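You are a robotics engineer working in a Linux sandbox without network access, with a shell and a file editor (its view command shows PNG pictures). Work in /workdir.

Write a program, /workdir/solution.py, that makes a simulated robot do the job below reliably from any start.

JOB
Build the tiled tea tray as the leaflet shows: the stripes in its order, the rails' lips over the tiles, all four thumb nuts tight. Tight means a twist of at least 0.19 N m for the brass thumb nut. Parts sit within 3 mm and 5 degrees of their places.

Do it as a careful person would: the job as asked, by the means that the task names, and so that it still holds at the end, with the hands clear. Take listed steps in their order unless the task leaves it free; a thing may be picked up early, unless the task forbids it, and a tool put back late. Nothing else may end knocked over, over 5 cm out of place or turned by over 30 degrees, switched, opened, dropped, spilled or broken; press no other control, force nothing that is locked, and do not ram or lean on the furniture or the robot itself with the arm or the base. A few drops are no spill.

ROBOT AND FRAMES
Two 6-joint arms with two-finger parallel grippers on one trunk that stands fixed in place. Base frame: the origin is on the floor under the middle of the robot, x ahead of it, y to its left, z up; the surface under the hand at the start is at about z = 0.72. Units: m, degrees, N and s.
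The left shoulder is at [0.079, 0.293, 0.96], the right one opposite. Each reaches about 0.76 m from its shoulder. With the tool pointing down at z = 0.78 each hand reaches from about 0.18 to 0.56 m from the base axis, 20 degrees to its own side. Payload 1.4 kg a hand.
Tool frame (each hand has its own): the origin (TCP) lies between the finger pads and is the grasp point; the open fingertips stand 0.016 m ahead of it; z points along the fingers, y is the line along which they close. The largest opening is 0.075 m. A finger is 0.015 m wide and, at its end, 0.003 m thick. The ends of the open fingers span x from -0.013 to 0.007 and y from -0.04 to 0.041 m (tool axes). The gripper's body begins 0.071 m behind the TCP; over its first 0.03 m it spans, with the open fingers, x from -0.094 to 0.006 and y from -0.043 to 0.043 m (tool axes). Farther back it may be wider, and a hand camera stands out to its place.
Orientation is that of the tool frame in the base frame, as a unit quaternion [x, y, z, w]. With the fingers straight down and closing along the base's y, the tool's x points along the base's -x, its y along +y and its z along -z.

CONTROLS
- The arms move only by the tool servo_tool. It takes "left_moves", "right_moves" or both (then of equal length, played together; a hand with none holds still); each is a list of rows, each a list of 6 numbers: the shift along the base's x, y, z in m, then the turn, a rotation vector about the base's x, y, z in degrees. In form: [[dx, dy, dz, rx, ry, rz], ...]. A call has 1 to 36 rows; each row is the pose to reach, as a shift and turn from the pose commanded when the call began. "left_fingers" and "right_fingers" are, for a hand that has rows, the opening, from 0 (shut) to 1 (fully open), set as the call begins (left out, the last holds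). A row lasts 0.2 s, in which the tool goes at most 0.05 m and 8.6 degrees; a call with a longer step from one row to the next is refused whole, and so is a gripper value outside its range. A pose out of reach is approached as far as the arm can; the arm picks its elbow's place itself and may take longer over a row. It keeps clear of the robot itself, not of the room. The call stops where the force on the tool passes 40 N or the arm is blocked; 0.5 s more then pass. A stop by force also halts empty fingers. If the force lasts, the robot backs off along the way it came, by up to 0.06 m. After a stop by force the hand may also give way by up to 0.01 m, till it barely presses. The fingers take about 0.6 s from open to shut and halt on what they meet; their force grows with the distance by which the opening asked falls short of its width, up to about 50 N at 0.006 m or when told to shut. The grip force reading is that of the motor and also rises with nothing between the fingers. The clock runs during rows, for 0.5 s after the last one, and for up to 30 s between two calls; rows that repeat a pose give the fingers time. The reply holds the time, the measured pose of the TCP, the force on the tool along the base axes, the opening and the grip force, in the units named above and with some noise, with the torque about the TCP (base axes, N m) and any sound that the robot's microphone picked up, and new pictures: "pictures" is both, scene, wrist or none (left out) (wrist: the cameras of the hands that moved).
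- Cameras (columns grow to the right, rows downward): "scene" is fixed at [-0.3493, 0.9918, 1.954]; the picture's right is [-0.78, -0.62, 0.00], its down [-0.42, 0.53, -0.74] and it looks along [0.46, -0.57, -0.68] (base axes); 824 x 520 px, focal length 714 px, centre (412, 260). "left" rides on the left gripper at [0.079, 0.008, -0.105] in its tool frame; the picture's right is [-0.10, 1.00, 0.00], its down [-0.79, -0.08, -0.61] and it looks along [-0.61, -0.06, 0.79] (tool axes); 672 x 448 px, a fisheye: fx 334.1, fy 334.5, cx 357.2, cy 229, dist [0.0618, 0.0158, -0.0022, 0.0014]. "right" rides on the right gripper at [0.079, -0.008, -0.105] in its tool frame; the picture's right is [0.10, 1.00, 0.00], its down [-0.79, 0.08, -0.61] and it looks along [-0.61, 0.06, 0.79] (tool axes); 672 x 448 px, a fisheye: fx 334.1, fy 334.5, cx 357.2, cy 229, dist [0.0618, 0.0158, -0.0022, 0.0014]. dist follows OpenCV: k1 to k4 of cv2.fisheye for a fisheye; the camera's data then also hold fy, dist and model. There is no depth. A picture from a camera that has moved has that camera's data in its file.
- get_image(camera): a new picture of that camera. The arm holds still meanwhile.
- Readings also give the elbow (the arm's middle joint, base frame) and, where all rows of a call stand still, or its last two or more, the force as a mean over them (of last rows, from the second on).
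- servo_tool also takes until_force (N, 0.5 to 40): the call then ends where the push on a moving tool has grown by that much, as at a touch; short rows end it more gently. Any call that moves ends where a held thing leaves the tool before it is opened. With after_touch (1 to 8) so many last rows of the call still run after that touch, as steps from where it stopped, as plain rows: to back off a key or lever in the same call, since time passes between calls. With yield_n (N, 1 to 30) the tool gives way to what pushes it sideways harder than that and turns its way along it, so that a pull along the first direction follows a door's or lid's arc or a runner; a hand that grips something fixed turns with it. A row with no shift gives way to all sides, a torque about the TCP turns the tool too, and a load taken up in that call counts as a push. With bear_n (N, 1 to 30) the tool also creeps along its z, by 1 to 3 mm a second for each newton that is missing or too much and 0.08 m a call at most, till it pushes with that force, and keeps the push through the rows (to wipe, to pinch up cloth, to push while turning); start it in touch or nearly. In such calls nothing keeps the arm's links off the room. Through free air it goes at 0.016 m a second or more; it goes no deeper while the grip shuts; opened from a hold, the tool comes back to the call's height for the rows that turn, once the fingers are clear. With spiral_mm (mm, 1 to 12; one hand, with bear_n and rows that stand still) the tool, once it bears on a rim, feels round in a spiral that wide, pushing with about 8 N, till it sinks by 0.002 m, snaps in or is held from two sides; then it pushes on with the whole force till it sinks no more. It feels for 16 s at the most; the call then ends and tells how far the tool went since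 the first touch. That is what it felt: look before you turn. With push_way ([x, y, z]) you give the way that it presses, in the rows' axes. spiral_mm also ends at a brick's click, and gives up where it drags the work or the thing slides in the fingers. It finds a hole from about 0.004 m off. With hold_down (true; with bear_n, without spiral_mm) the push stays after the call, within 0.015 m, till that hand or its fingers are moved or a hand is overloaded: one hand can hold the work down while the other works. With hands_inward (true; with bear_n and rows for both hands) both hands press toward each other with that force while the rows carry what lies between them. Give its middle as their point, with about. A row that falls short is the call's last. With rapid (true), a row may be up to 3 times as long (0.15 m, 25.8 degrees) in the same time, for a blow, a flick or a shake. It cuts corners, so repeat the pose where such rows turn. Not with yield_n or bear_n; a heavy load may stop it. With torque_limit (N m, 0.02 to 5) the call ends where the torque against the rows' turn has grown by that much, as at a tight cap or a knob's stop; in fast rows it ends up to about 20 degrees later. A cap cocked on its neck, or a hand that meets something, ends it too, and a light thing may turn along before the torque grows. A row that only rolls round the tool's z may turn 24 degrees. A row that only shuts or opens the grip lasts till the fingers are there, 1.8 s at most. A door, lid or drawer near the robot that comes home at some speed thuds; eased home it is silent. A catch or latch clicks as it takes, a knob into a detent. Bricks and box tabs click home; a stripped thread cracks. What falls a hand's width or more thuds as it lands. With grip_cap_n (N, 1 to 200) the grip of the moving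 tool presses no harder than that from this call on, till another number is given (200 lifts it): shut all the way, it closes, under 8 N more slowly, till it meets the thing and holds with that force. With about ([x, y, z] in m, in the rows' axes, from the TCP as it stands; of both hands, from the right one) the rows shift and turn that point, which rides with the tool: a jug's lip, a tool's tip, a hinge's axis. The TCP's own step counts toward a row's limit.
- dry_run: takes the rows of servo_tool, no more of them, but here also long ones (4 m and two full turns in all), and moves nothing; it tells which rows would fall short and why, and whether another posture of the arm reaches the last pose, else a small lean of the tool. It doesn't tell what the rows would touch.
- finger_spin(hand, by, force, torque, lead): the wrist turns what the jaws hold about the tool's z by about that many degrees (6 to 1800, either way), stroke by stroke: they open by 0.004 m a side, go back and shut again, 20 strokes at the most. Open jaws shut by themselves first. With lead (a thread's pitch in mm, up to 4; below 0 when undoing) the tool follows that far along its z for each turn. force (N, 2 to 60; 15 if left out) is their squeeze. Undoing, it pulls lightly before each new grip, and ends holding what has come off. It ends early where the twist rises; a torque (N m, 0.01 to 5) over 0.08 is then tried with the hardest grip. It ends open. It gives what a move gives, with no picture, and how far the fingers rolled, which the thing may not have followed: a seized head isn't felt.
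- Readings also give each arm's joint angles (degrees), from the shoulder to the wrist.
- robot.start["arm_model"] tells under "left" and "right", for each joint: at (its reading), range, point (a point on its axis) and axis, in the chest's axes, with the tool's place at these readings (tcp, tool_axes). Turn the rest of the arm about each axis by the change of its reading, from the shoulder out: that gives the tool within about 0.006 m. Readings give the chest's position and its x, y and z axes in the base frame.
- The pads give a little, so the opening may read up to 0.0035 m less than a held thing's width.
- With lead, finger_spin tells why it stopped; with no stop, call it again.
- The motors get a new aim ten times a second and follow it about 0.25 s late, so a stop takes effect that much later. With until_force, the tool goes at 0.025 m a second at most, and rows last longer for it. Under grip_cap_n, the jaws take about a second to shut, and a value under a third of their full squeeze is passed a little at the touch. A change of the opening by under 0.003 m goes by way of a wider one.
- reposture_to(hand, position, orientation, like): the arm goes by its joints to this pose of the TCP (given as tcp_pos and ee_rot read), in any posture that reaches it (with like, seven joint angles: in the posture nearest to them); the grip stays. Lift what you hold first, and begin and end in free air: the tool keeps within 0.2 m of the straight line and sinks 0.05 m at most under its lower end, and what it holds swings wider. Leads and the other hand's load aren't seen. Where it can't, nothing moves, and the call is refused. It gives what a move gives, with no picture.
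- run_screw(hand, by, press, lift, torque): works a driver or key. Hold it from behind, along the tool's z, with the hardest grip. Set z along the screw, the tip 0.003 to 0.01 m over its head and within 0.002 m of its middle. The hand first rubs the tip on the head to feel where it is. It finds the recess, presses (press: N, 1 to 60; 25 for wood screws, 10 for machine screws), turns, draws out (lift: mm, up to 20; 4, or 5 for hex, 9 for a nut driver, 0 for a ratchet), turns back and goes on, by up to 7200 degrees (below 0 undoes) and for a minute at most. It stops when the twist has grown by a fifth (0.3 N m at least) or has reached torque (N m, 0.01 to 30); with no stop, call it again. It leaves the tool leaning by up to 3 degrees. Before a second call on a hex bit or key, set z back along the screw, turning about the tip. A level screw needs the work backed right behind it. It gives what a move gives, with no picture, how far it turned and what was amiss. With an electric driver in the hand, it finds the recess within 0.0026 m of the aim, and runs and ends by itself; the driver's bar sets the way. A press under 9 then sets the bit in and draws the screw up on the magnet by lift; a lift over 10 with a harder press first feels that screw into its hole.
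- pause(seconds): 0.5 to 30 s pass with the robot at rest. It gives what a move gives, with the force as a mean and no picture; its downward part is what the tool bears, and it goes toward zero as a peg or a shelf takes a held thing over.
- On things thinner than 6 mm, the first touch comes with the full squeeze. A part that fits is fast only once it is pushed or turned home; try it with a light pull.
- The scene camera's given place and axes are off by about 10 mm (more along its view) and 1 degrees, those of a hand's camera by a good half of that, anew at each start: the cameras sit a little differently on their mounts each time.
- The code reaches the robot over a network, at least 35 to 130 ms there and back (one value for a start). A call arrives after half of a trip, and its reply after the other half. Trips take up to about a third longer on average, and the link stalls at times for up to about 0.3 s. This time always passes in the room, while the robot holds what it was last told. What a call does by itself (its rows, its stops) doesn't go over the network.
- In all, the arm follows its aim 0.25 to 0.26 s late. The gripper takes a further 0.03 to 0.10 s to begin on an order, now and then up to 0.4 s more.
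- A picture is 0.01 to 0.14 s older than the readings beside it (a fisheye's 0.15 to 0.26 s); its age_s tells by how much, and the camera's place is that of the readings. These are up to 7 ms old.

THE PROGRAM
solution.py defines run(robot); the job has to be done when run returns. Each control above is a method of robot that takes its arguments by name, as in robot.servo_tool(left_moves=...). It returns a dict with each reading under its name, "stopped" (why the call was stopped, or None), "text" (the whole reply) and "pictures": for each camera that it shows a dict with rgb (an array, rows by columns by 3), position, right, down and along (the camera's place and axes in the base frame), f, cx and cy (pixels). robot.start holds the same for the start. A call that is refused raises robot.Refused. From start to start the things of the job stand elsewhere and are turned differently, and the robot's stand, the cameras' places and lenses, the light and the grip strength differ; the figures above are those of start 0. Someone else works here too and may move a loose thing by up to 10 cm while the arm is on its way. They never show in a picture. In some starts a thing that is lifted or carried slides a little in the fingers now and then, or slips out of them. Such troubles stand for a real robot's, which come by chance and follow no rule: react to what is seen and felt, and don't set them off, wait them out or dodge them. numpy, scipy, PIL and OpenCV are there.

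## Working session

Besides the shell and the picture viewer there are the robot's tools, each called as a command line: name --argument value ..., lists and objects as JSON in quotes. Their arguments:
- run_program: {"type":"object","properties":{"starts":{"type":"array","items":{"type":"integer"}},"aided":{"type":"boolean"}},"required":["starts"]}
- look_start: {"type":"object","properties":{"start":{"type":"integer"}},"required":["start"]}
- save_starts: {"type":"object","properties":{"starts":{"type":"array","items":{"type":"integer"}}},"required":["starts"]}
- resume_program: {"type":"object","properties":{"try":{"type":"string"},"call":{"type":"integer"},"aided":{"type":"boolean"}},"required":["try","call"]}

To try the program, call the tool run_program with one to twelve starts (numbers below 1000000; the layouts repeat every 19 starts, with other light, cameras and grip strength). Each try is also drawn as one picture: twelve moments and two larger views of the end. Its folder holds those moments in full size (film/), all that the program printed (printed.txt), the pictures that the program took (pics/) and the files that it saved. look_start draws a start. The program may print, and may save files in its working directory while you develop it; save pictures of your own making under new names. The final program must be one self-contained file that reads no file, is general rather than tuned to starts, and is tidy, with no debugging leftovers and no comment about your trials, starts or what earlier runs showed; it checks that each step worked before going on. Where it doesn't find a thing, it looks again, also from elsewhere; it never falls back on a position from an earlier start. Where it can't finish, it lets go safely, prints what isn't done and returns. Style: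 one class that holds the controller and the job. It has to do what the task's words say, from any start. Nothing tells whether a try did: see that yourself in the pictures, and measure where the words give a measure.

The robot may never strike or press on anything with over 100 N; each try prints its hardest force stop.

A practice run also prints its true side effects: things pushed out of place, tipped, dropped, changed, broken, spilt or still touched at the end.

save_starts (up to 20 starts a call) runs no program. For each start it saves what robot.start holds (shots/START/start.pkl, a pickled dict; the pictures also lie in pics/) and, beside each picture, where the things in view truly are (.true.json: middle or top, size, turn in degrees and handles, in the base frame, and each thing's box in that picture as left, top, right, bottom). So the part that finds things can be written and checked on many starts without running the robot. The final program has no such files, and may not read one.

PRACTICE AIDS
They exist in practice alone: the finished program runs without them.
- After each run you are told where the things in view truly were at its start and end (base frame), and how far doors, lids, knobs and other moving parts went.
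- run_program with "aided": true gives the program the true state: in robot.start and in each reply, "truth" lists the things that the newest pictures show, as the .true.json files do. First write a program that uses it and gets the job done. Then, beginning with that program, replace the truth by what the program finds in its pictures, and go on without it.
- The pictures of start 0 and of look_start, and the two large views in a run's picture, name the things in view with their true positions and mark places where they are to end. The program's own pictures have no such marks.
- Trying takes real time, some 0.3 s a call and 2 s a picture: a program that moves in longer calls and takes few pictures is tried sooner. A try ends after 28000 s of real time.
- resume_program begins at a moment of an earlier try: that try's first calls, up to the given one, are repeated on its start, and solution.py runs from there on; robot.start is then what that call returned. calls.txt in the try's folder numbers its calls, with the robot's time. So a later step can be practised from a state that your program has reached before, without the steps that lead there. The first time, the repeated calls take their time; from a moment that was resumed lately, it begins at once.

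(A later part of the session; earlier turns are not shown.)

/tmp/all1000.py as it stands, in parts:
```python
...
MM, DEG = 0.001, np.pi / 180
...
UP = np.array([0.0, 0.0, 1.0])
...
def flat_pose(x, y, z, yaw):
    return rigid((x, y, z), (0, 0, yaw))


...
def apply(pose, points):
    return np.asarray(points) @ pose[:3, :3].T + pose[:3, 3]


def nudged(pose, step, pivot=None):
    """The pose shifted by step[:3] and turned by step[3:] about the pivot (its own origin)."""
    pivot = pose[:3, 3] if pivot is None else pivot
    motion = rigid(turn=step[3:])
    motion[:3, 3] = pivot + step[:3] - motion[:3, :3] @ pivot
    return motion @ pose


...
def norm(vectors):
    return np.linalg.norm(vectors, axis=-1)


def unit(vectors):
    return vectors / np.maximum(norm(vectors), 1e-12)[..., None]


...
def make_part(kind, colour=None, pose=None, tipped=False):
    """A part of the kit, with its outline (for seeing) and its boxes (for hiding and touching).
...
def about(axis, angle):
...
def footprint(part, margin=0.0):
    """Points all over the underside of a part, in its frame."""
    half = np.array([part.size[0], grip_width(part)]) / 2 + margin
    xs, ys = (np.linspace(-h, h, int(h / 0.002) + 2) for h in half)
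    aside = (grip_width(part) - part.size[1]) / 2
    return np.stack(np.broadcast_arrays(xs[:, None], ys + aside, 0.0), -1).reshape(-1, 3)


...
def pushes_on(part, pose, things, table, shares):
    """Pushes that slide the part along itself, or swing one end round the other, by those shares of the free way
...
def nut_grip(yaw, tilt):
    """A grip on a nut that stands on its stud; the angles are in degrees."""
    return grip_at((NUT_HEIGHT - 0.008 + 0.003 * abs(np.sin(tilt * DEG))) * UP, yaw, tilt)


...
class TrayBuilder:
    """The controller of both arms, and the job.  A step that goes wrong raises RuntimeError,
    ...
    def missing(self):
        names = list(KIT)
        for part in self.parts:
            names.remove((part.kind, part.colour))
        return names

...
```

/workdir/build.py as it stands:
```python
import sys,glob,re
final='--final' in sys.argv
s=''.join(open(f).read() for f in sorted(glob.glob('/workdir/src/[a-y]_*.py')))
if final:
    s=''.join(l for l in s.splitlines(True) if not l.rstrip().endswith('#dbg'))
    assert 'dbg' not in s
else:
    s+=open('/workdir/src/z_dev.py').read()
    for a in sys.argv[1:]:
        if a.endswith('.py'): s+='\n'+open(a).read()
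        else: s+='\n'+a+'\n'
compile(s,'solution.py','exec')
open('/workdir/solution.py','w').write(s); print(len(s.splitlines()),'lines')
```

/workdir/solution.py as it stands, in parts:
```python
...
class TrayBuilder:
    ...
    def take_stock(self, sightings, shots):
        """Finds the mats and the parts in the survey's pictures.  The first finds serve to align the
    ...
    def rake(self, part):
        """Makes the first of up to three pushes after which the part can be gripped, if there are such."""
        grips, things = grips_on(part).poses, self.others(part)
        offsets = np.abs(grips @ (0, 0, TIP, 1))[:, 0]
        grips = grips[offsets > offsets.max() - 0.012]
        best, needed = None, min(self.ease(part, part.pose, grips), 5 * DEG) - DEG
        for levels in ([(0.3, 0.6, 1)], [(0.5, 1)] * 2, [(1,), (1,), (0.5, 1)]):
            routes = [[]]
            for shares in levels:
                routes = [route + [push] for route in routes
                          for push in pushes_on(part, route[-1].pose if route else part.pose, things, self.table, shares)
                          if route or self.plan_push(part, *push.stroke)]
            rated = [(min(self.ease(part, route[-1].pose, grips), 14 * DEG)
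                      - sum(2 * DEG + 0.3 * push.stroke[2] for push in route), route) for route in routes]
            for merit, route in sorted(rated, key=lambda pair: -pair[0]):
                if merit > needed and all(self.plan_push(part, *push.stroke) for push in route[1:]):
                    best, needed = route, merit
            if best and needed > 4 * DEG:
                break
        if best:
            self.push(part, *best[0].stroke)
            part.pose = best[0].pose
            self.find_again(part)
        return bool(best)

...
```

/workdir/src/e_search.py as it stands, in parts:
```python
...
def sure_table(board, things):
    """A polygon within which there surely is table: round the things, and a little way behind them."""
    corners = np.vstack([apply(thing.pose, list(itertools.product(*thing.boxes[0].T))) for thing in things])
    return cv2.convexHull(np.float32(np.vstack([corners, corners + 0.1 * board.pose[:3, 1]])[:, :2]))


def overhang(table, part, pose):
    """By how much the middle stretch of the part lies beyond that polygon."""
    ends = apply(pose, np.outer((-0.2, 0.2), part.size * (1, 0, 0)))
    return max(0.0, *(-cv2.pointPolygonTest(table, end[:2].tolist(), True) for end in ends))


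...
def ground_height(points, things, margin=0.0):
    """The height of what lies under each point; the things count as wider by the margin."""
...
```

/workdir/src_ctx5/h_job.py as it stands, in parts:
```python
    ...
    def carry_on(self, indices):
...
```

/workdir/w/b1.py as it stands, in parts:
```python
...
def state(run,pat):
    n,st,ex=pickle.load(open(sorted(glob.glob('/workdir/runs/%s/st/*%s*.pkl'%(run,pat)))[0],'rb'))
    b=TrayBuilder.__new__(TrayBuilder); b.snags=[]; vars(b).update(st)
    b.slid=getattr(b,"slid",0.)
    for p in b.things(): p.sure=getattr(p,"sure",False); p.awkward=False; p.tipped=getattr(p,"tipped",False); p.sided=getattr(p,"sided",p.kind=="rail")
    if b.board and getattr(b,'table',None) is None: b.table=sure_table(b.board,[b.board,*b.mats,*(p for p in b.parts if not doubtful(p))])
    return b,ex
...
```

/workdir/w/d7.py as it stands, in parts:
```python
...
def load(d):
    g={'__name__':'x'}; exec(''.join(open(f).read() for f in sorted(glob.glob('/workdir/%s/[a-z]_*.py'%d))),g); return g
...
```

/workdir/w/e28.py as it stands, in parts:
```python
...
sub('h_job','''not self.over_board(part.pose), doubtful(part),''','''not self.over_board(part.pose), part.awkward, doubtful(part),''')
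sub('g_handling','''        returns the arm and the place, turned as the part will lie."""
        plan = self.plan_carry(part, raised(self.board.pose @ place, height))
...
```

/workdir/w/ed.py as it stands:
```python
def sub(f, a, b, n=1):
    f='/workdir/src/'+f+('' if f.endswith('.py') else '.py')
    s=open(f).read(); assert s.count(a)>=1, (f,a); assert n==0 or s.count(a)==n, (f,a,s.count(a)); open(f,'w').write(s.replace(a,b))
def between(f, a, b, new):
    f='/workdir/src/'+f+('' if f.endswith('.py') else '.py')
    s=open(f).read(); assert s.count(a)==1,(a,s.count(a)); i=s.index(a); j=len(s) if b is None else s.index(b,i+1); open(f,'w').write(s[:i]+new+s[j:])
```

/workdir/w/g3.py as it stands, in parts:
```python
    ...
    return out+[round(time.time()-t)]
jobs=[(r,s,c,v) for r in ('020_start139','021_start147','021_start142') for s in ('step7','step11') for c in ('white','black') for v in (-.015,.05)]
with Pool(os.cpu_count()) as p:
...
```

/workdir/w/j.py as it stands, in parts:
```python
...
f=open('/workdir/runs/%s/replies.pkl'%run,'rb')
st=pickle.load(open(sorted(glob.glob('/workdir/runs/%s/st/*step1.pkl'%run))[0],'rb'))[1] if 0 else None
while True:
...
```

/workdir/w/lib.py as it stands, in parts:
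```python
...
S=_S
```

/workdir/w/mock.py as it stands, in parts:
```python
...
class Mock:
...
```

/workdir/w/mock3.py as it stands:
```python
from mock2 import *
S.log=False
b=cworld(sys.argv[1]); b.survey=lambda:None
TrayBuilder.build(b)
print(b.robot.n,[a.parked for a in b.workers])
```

```bash
cd /workdir/w && cat mock.py | head -70; cat > mock4.py <<'E'
from mock import *
import mock
def sworld(run):
    n,st,ex=pickle.load(open(sorted(glob.glob('/workdir/runs/%s/st/*step1.pkl'%run))[0],'rb'))
    b=TrayBuilder.__new__(TrayBuilder); vars(b).update(st); b.lost=None; b.ghosts=[]; b.snags=[]; b.slid=0.
    for i,p in enumerate(b.parts): b.parts[i]=make_part(p.kind,p.colour,p.pose)
    for k,name in enumerate(b.missing()):
        print('missing',name)
        b.parts.append(make_part(*name,pose=b.board.pose@flat_pose(.25 if name[0]!='tile' else -.05,-.13-.04*k,0,0)))
    for p in b.parts: p.merit=.8
    for a in b.arms.values(): a.sure_fix=a.fix=np.eye(4)
    for c in b.clutter: c.boxes=np.vstack([c.boxes,c.boxes[:int(c.boxes[0,0,1]<-.065)]+np.array([(.025,-.07,0),(-.025,0,0)])])
    b.board=make_part('board',pose=b.board.pose); b.table=sure_table(b.board,[b.board,*b.mats,*b.parts]); b.robot=Mock(b); return b
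S.log=True
b=sworld(sys.argv[1]); t=time.time()
try: b.carry_on(range(1,13))
except Exception as e: print('FAILED',repr(e))
finally: print('calls',b.robot.n,'pics',b.robot.pics,'sim',b.robot.t,'cpu',time.time()-t)
E
for r in 021_start153 021_start150; do (OMP_NUM_THREADS=1 python mock4.py $r > /tmp/m_$r.txt 2>&1) & done; wait;  for r in 021_start152 021_start148; do (OMP_NUM_THREADS=1 python mock4.py $r > /tmp/m_$r.txt 2>&1) & done; wait; grep -E 'RAKE|Trouble|FAILED|calls|missing|Error' /tmp/m_021_*.txt | cut -c1-190
```

```text
"kinematic stand-in: checks control flow and planning only.  python w/mock.py world.pkl [steps] [quiet]"
from lib import *
import lib
G=vars(lib)
class Mock:
    class Refused(Exception): pass
    def __init__(s,b): s.b=b; s.cmd={k:a.command for k,a in b.arms.items()}; s.gap={k:a.gap for k,a in b.arms.items()}; s.t=0; s.n=0; s.pics=0
    def reply(s,text='',pic=None,stopped=None):
        r=dict(stopped=stopped,text=text,t=s.t,pictures={})
        for k,P in s.cmd.items():
            v=cv2.Rodrigues(P[:3,:3])[0].ravel(); a=norm(v)
            r[k+'_tcp_pos']=P[:3,3]; r[k+'_ee_rot']=np.r_[unit(v)*np.sin(a/2),np.cos(a/2)]; r[k+'_finger_gap']=s.gap[k]; r[k+'_force']=[0,0,0]; r[k+'_moment']=[0,0,.4*(.02<s.gap[k]<.026)]; r[k+'_finger_force']=0
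            if pic: r['pictures'][k]=dict(rgb=np.full((448,672,3),128,np.uint8),f=334.,fy=334.,cx=336,cy=224,dist=[.06,.015,0,0])
        s.n+=1; s.pics+=bool(pic); S.calls=s.n; S.t=s.t
        return r
    def servo_tool(s,**k):
        stopped=None
        for side in SIDES:
            rows=k.get(side+'_moves')
            if rows is None: continue
            assert 0<len(rows)<=36
            P0=prev=s.cmd[side]; m=3 if k.get('rapid') else 1
            for row in rows:
                P=nudged(P0,np.array(row)*np.repeat([1,DEG],3)); d=difference(P,prev); prev=P
                if norm(d[:3])>.05*m or norm(d[3:])>8.6*DEG*m: raise s.Refused('step %s'%mmdeg(d))
                arm=s.b.arms[side]
                if joint_room(backward(inverse(arm.foot)@P))<-8.1*DEG: print('OOR row')
                tool=true_tool(arm.foot,arm.errors,P)
                if CHECK and not arm.held and not hand_clear((arm.fix@tool)[None],min(s.gap[side],k.get(side+'_fingers',1)*.075)+.003*(s.gap[side]>.01),[t for t in s.b.others() if t.kind!='nut' and t.kind!='tile' or 0])[0]: print('HIT?',s.n,where(tool))
            s.cmd[side]=P; s.t+=.2*len(rows)+.6
            if side+'_fingers' in k:
                g=k[side+'_fingers']*.075; tool=true_tool(arm.foot,arm.errors,P); tip=apply(arm.fix@tool,(0,0,TIP-.002))
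                if side+'_fingers' in k and len(rows)>2: tip0=apply(arm.fix@true_tool(arm.foot,arm.errors,P0),(0,0,TIP-.002))
                else: tip0=tip
                for p in s.b.parts:
                    q=apply(inverse(p.pose),tip0)
                    if abs(q[0])<p.size[0]/2 and abs(q[1])<.006 and 0<q[2]<p.size[2] and s.gap[side]>grip_width(p)-.002:
                        g=max(g,grip_width(p)-.0007)
                        if k.get('torque_limit') and p.kind=='nut':
                            z=(s.b.board.pose@p.place)[2,3]; p.pose=raised(p.pose,-min(.0006,p.pose[2,3]-z))
                            if p.pose[2,3]-z<1e-4: stopped='torque'
                s.gap[side]=g
            elif k.get('torque_limit'): stopped='torque'
        return s.reply(pic=k.get('pictures'),stopped=stopped)
CHECK=os.environ.get('CHECK')
def fit_loose(views,part,*a,**k): return .8
def fit_seated(views,part,others):
    if part.kind!='tile': part.pose=others[0].pose@part.place
    return .8
def polish(views,parts,free,*a,**k): return np.eye(sum(f[1].shape[1] for f in free))
G.update(clearness=lambda *a:.8,fit_loose=fit_loose,fit_seated=fit_seated,register=lambda *a:.8,polish=polish,shift_to_edges=lambda *a,**k:None,measure=lambda *a:None,dbg_look=lambda *a:None,dbg_servo=lambda *a:None,mask_hand=lambda *a:None,mask_part=lambda *a:None)
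def _again(self,part): part.pose=resting_pose(part,*part.pose[:2,3],yaw_of(part.pose),self.others(part))
TrayBuilder.find_again=_again
def world(path):
    st=pickle.load(open(path,'rb')); st=st[1] if isinstance(st,tuple) else st
    b=TrayBuilder.__new__(TrayBuilder); vars(b).update(st); b.lost=None; b.ghosts=[]; b.snags=[]
    for i,p in enumerate(b.parts):
        b.parts[i]=make_part(p.kind,p.colour,p.pose); b.parts[i].place=getattr(p,'place',None)
    for a in b.arms.values(): a.sure_fix=a.fix=np.eye(4)
    b.board=make_part('board',pose=b.board.pose); b.robot=Mock(b); return b
if __name__=='__main__':
    S.log=True
    b=world(sys.argv[1]); t=time.time()
    try: b.carry_on(eval(sys.argv[2]) if len(sys.argv)>2 else range(1,22))
    finally: print('calls',b.robot.n,'pics',b.robot.pics,'sim',b.robot.t,'cpu',time.time()-t)
/tmp/m_021_start148.txt: 120  214.4 RAKE tile-white [713.3 87.1 720.0 -91.5] merit 10.56 [671.3 73.2 720.0 -51.7]
/tmp/m_021_start148.txt:calls 159 pics 88 sim 300.2 cpu 7.734419345855713
/tmp/m_021_start150.txt:  84  145.0 RAKE tile-grey [694.1 177.9 720.0 -80.8] merit 7.32 [707.5 95.0 720.0 -80.8] [673.1 78.0 720.0 -46.5]
/tmp/m_021_start150.txt:  89  158.8 RAKE tile-grey [707.5 95.0 720.0 -80.8] merit 10.76 [673.1 78.0 720.0 -46.5]
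/tmp/m_021_start150.txt: 129  243.4 RAKE tile-grey [771.3 339.2 720.0 73.0] merit 10.56 [735.7 366.0 720.0 33.0]
/tmp/m_021_start150.txt:calls 202 pics 103 sim 406.60000000000014 cpu 25.884033203125
/tmp/m_021_start152.txt:  96  169.0 RAKE tile-beige [664.4 242.3 720.0 84.6] merit 8.04 [672.3 325.9 720.0 84.6] [656.6 329.4 720.0 70.4]
/tmp/m_021_start152.txt: 101  182.4 RAKE tile-beige [672.3 325.9 720.0 84.6] merit 11.48 [656.6 329.4 720.0 70.4]
/tmp/m_021_start152.txt:calls 183 pics 95 sim 353.59999999999985 cpu 21.82101845741272
/tmp/m_021_start153.txt: 132  242.4 RAKE tile-black [632.9 -52.2 728.0 -45.0] merit 11.75 [622.7 -42.0 728.0 -45.0]
/tmp/m_021_start153.txt: 137  254.6 RAKE tile-black [622.7 -42.0 728.0 -45.0] merit 11.79 [627.1 -37.2 728.0 -39.3]
/tmp/m_021_start153.txt: 142  266.4 RAKE tile-black [627.1 -37.2 728.0 -39.3] merit 11.69 [613.2 -25.8 728.0 -39.3]
/tmp/m_021_start153.txt: 147  276.2 RAKE tile-white [715.0 -191.1 728.0 -45.2] merit 11.13 [700.3 -213.6 728.0 -21.4]
/tmp/m_021_start153.txt: 160  310.0 RAKE tile-grey [743.0 -163.0 728.0 -45.1] merit 11.13 [728.2 -185.7 728.0 -21.1]
/tmp/m_021_start153.txt:calls 217 pics 107 sim 422.40000000000015 cpu 38.00843572616577
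```

```bash
cd /workdir/w && cat > e30.py <<'E'
from ed import *
between('e_touch','def pushes_on(','def nut_grip(','''def pushes_on(part, pose, things, table, shares):
    """Pushes that slide the part along itself, or swing one end round the other, by those shares of the
    free way, but never off the table.  Each has its stroke (point, way, distance, height of the fingertips)
    and the pose that it leads to."""
    def blocked(pose):
        spots = apply(pose, outline)
        return (ground_height(spots, things) > spots[:, 2] + 0.003).sum()

    outline, pushes, brink = footprint(part, 0.004)[::3], [], overhang(table, part, pose) + 0.002
    (end, side, top), touching = part.size * (0.5, 0.5, 1), blocked(pose)
    turns = about(2, np.arange(0, 360, 30 if part.kind == 'nut' else 180) * DEG)
    for turn, swing in itertools.product(turns, (0,) if part.kind == 'nut' else (0, -1, 1)):
        point, pivot = apply(pose @ turn, [(end - 0.015 * abs(swing), -swing * side, top), (0.005 - end, 0, top)])
        step = (np.r_[0, 0, 0, swing * UP / norm(point - pivot)] if swing
                else np.r_[unit(pivot - point) * (1, 1, 0), 0, 0, 0])
        free = safe = 0.0
        while free < 0.083 and blocked(nudged(pose, (free + 0.006) * step, pivot)) <= touching:
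            free += 0.006
            safe += 0.006 * (overhang(table, part, nudged(pose, free * step, pivot)) < brink)
        for distance in sorted({min(share * free, safe) for share in shares}):
            if distance > 0.01:
                motion = nudged(np.eye(4), distance * step, pivot)
                stroke = point, unit(apply(motion, point) - point), distance, point[2] - top + 0.004
                pushes.append(Record(stroke=stroke, pose=motion @ pose))
    return pushes


''')
E
python e30.py
for r in 021_start153 020_start951; do (OMP_NUM_THREADS=1 python mock4.py $r > /tmp/m_$r.txt 2>&1) & done; wait; grep -E 'RAKE|Trouble|FAILED|calls|missing|Error' /tmp/m_021_start153.txt /tmp/m_020_start951.txt | cut -c1-190;  OMP_NUM_THREADS=1 timeout 400 python g3.py
```

```text
/tmp/m_021_start153.txt: 132  242.4 RAKE tile-black [632.9 -52.2 728.0 -45.0] merit 11.57 [615.1 -34.4 728.0 -45.0]
/tmp/m_021_start153.txt: 137  254.8 RAKE tile-white [715.0 -191.1 728.0 -45.2] merit 11.13 [700.3 -213.6 728.0 -21.4]
/tmp/m_021_start153.txt: 150  284.4 RAKE tile-grey [743.0 -163.0 728.0 -45.1] merit 11.13 [728.2 -185.7 728.0 -21.1]
/tmp/m_021_start153.txt:calls 207 pics 105 sim 398.80000000000007 cpu 31.127309322357178
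/tmp/m_020_start951.txt:missing ('nut', None)
/tmp/m_020_start951.txt: 132  242.0 RAKE tile-black [635.4 -55.3 728.0 -45.2] merit 11.57 [617.6 -37.4 728.0 -45.2]
/tmp/m_020_start951.txt: 137  253.8 RAKE tile-white [716.4 -194.7 728.0 -45.5] merit 11.13 [701.5 -217.1 728.0 -21.6]
/tmp/m_020_start951.txt: 150  282.0 RAKE tile-grey [745.7 -166.5 728.0 -45.5] merit 11.13 [730.8 -189.1 728.0 -21.5]
/tmp/m_020_start951.txt:calls 207 pics 105 sim 396.40000000000003 cpu 32.898842573165894
020_start139 step7 white -0.015 gap 29 STUCK 5
020_start139 step7 white 0.05 gap 29 STUCK 3
020_start139 step7 black -0.015 gap 29 rake->[-179.   69.    0.   90.] GRIP 5
020_start139 step7 black 0.05 gap 29 GRIP 2
020_start139 step11 white -0.015 gap 29 rake->[-179.   69.    0.   90.] rake->[-179.  153.    0.   90.] rake->[-179.  193.    0.   90.] GRIP 12
020_start139 step11 white 0.05 gap 29 STUCK 3
020_start139 step11 black -0.015 gap 29 rake->[-179.   69.    0.   90.] GRIP 7
020_start139 step11 black 0.05 gap 29 GRIP 3
021_start147 step7 white -0.015 gap 32 rake->[-181.  -93.    0.   90.] GRIP 1
021_start147 step7 white 0.05 gap 31 rake->[-181.  -34.    0.   90.] rake->[-181.  -84.    0.   90.] GRIP 2
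021_start147 step7 black -0.015 gap 32 rake->[-181.  -65.    0.   90.] GRIP 2
021_start147 step7 black 0.05 gap 31 GRIP 2
021_start147 step11 white -0.015 gap 32 rake->[-181.  -93.    0.   90.] GRIP 1
021_start147 step11 white 0.05 gap 31 rake->[-181.  -34.    0.   90.] rake->[-181.  -84.    0.   90.] GRIP 2
021_start147 step11 black -0.015 gap 32 rake->[-181.  -65.    0.   90.] GRIP 2
021_start147 step11 black 0.05 gap 31 GRIP 3
021_start142 step7 white -0.015 gap 21 rake->[-176.  -57.    0.   90.] GRIP 3
021_start142 step7 white 0.05 gap 21 STUCK 3
021_start142 step7 black -0.015 gap 21 STUCK 3
021_start142 step7 black 0.05 gap 21 GRIP 2
021_start142 step11 white -0.015 gap 21 rake->[-176.  -57.    0.   90.] GRIP 3
021_start142 step11 white 0.05 gap 21 STUCK 3
021_start142 step11 black -0.015 gap 21 STUCK 3
021_start142 step11 black 0.05 gap 21 GRIP 3
```

```bash
cd /workdir/w && cat > e31.py <<'E'
from ed import *
sub('g_handling','''[(1,), (1,), (0.5, 1)]):''','''[(1,), (1,), (0.5, 1)], [(0.2, 0.4, 0.5, 0.7, 0.85)]):''')
E
python e31.py; sed -i "s/for r in ('020_start139','021_start147','021_start142')/for r in ('020_start139','021_start142')/; s/for s in ('step7','step11')/for s in ('step11',)/" g3.py; OMP_NUM_THREADS=1 timeout 400 python g3.py; cd ..; python build.py --final; python w/lint.py; cd w; (OMP_NUM_THREADS=1 python mock4.py 021_start153 | grep -E 'RAKE|Trouble|FAILED|calls') & (OMP_NUM_THREADS=1 python mock3.py 017_start115 | tail -3); wait; diff ../solution_022.py ../solution.py
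```

```text
020_start139 step11 white -0.015 gap 29 rake->[-179.   69.    0.   90.] rake->[-179.  153.    0.   90.] rake->[-179.  193.    0.   90.] GRIP 11
020_start139 step11 white 0.05 gap 29 STUCK 4
020_start139 step11 black -0.015 gap 29 rake->[-179.   69.    0.   90.] GRIP 5
020_start139 step11 black 0.05 gap 29 GRIP 4
021_start142 step11 white -0.015 gap 21 rake->[-176.  -57.    0.   90.] GRIP 3
021_start142 step11 white 0.05 gap 21 STUCK 4
021_start142 step11 black -0.015 gap 21 STUCK 5
021_start142 step11 black 0.05 gap 21 GRIP 3
2712 lines
long Counter({120: 1}) 1
unused method __init__
unused fn run
fields unread []
trailing 0
 132  242.4 RAKE tile-black [632.9 -52.2 728.0 -45.0] merit 11.57 [615.1 -34.4 728.0 -45.0]
 137  254.8 RAKE tile-white [715.0 -191.1 728.0 -45.2] merit 11.13 [700.3 -213.6 728.0 -21.4]
 142  265.2 RAKE tile-grey [743.0 -163.0 728.0 -45.1] merit 6.67 [729.2 -183.4 728.0 -23.3]
calls 207 pics 105 sim 395.59999999999997 cpu 33.84366178512573
A nut is tight, at 0.37 N m.
The tray is built.
466 [True]
155c155
<     many mm its pose may be off; its merit is how clearly it was last seen."""
---
>     many mm its pose may be off; its merit is how clearly it was last seen; it is awkward if no grip serves."""
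196c196
<                   boxes=np.array(boxes), pose=pose, tipped=tipped, place=None, merit=0.0, sure=False,
---
>                   boxes=np.array(boxes), pose=pose, tipped=tipped, place=None, merit=0.0, sure=False, awkward=False,
784c784,785
<     """Whatever else stands beside or behind the kit, as rows of boxes."""
---
>     """Whatever else stands beside or behind the kit, as rows of boxes.  The floor shows before the kit,
>     so the search ends short of that, and what reaches so far is taken to go on a little."""
798a800,801
>             if v.min() < -0.065:
>                 boxes.append(np.add(boxes[0], [(0.025, -0.07, 0), (-0.025, 0, 0)]))
802a806,817
> def sure_table(board, things):
>     """A polygon within which there surely is table: round the things, and a little way behind them."""
>     corners = np.vstack([apply(thing.pose, list(itertools.product(*thing.boxes[0].T))) for thing in things])
>     return cv2.convexHull(np.float32(np.vstack([corners, corners + 0.1 * board.pose[:3, 1]])[:, :2]))
> 
> 
> def overhang(table, part, pose):
>     """By how much the middle stretch of the part lies beyond that polygon."""
>     ends = apply(pose, np.outer((-0.2, 0.2), part.size * (1, 0, 0)))
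>     return max(0.0, *(-cv2.pointPolygonTest(table, end[:2].tolist(), True) for end in ends))
> 
> 
1332a1348,1351
> def fingertips(tool, gap):
>     return apply(tool, [(0, way * gap / 2, TIP) for way in (-1, 1)])
> 
> 
1423c1442
< def pushes_on(part, pose, things, shares):
---
> def pushes_on(part, pose, things, table, shares):
1425c1444,1445
<     free way.  Each has its stroke (point, way, distance, height of the fingertips) and the pose that it leads to."""
---
>     free way, but never off the table.  Each has its stroke (point, way, distance, height of the fingertips)
>     and the pose that it leads to."""
1430c1450
<     outline, pushes = footprint(part, 0.004)[::3], []
---
>     outline, pushes, brink = footprint(part, 0.004)[::3], [], overhang(table, part, pose) + 0.002
1437c1457
<         free = 0.0
---
>         free = safe = 0.0
1440,1443c1460,1465
<         for distance in [share * free for share in shares if share * free > 0.01]:
<             motion = nudged(np.eye(4), distance * step, pivot)
<             stroke = point, unit(apply(motion, point) - point), distance, point[2] - top + 0.004
<             pushes.append(Record(stroke=stroke, pose=motion @ pose))
---
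>             safe += 0.006 * (overhang(table, part, nudged(pose, free * step, pivot)) < brink)
>         for distance in sorted({min(share * free, safe) for share in shares}):
>             if distance > 0.01:
>                 motion = nudged(np.eye(4), distance * step, pivot)
>                 stroke = point, unit(apply(motion, point) - point), distance, point[2] - top + 0.004
>                 pushes.append(Record(stroke=stroke, pose=motion @ pose))
1484c1506
<         self.board, self.parts, self.mats, self.clutter = None, [], [], []
---
>         self.table, self.board, self.parts, self.mats, self.clutter = None, None, [], [], []
1788a1811
>         self.table = sure_table(board, [board, *self.mats, *(part for part in self.parts if not doubtful(part))])
1965a1989,2001
>     def snagged(self, part, tool, gap, reach):
>         """Notes that the fingers have met something unseen, within that reach of their tips."""
>         self.lost = part
>         self.snags += [block('snag', rigid(tip), [box(reach, reach, 0, 0.004)]) for tip in fingertips(tool, gap)]
>         return RuntimeError(f'something beside the {part.kind} is in the way of the fingers')
> 
>     def approach(self, arm, part, goal, gap):
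>         """Takes the empty hand to a goal over the part.  Returns the reply, with a picture."""
>         reply = self.travel(arm, goal, gap=gap, rest=3, picture=True, may_stop=part.place is None)
>         if reply['stopped']:
>             raise self.snagged(part, self.tool(arm), gap, 0.02)
>         return reply
> 
1969c2005
<         self.look(plan.arm, self.travel(plan.arm, goal, gap=opening(part, plan.grip), rest=3, picture=True), part)
---
>         self.look(plan.arm, self.approach(plan.arm, part, goal, opening(part, plan.grip)), part)
1992c2028
<         tips = apply(grasp, [(0, way * arm.gap / 2, TIP) for way in (-1, 1)])
---
>         tips = fingertips(grasp, arm.gap)
1996,1998c2032
<             self.lost = part
<             self.snags += [block('snag', rigid(tip), [box(0.003, 0.003, 0, 0.004)]) for tip in tips]
<             raise RuntimeError(f'something beside the {part.kind} is in the way of the fingers')
---
>             raise self.snagged(part, grasp, arm.gap, 0.003)
2071c2105
<         returns the arm and the place, turned as the part will lie."""
---
>         returns the arm and the place, turned as the part will lie.  An awkward part is left for last."""
2073c2107,2109
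<         if plan is None:
---
>         if plan is None and not part.awkward:
>             part.awkward = True
>         elif plan is None:
2109c2145
<         for _ in range(14):
---
>         for _ in range(22):
2132c2168
<         for levels in ([(0.3, 0.6, 1)], [(0.5, 1)] * 2, [(1,), (1,), (0.5, 1)]):
---
>         for levels in ([(0.3, 0.6, 1)], [(0.5, 1)] * 2, [(1,), (1,), (0.5, 1)], [(0.2, 0.4, 0.5, 0.7, 0.85)]):
2136c2172
<                           for push in pushes_on(part, route[-1].pose if route else part.pose, things, shares)
---
>                           for push in pushes_on(part, route[-1].pose if route else part.pose, things, self.table, shares)
2178c2214
<         reply = self.travel(arm, at(-PLAY, 0.016), gap=0, rest=3, picture=True)
---
>         reply = self.approach(arm, part, at(-PLAY, 0.016), 0)
2331c2367
<         """The loose part of that kind that lies on the board, else the surest and nearest to an arm."""
---
>         """The loose part of that kind that lies on the board, else the handiest, surest and nearest to an arm."""
2335c2371
<                 not self.over_board(part.pose), doubtful(part), self.remoteness(part)))
---
>                 not self.over_board(part.pose), part.awkward, doubtful(part), self.remoteness(part)))
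```

```bash
cd /workdir/w && python - <<'E'
from ed import *
sub('g_handling','''[(1,), (1,), (0.5, 1)], [(0.2, 0.4, 0.5, 0.7, 0.85)]):''','''[(1,), (1,), (0.5, 1)]):''')
E
cd ..; python build.py --final; python w/lint.py; cp solution.py solution_023.py; rm -rf src_023; cp -r src src_023
cd w; cat > g6.py <<'E'
from b1 import *
b,(sightings,shots)=state('020_start139','shots'); b.table=None
b.take_stock(sightings,shots)
print(b.missing(), np.round(b.table.reshape(-1,2)*1000).tolist(), [np.round(c.boxes[-1]*1000).tolist() for c in b.clutter])
E
(OMP_NUM_THREADS=1 python g6.py) & (OMP_NUM_THREADS=1 python mock3.py 017_start115 | tail -2); wait
```

```text
2712 lines
long Counter({120: 1}) 1
unused method __init__
unused fn run
fields unread []
trailing 0
[] [[713.0, 150.0], [677.0, 416.0], [371.0, 418.0], [271.0, 418.0], [241.0, -134.0], [241.0, -144.0], [268.0, -446.0], [306.0, -486.0], [365.0, -529.0], [465.0, -530.0], [488.0, -530.0], [710.0, -448.0], [712.0, -216.0]] [[[-615.0, -140.0, 0.0], [-503.0, -62.0, 85.0]], [[-232.0, 418.0, 0.0], [228.0, 418.0, 85.0]]]
The tray is built.
466 [True]
```

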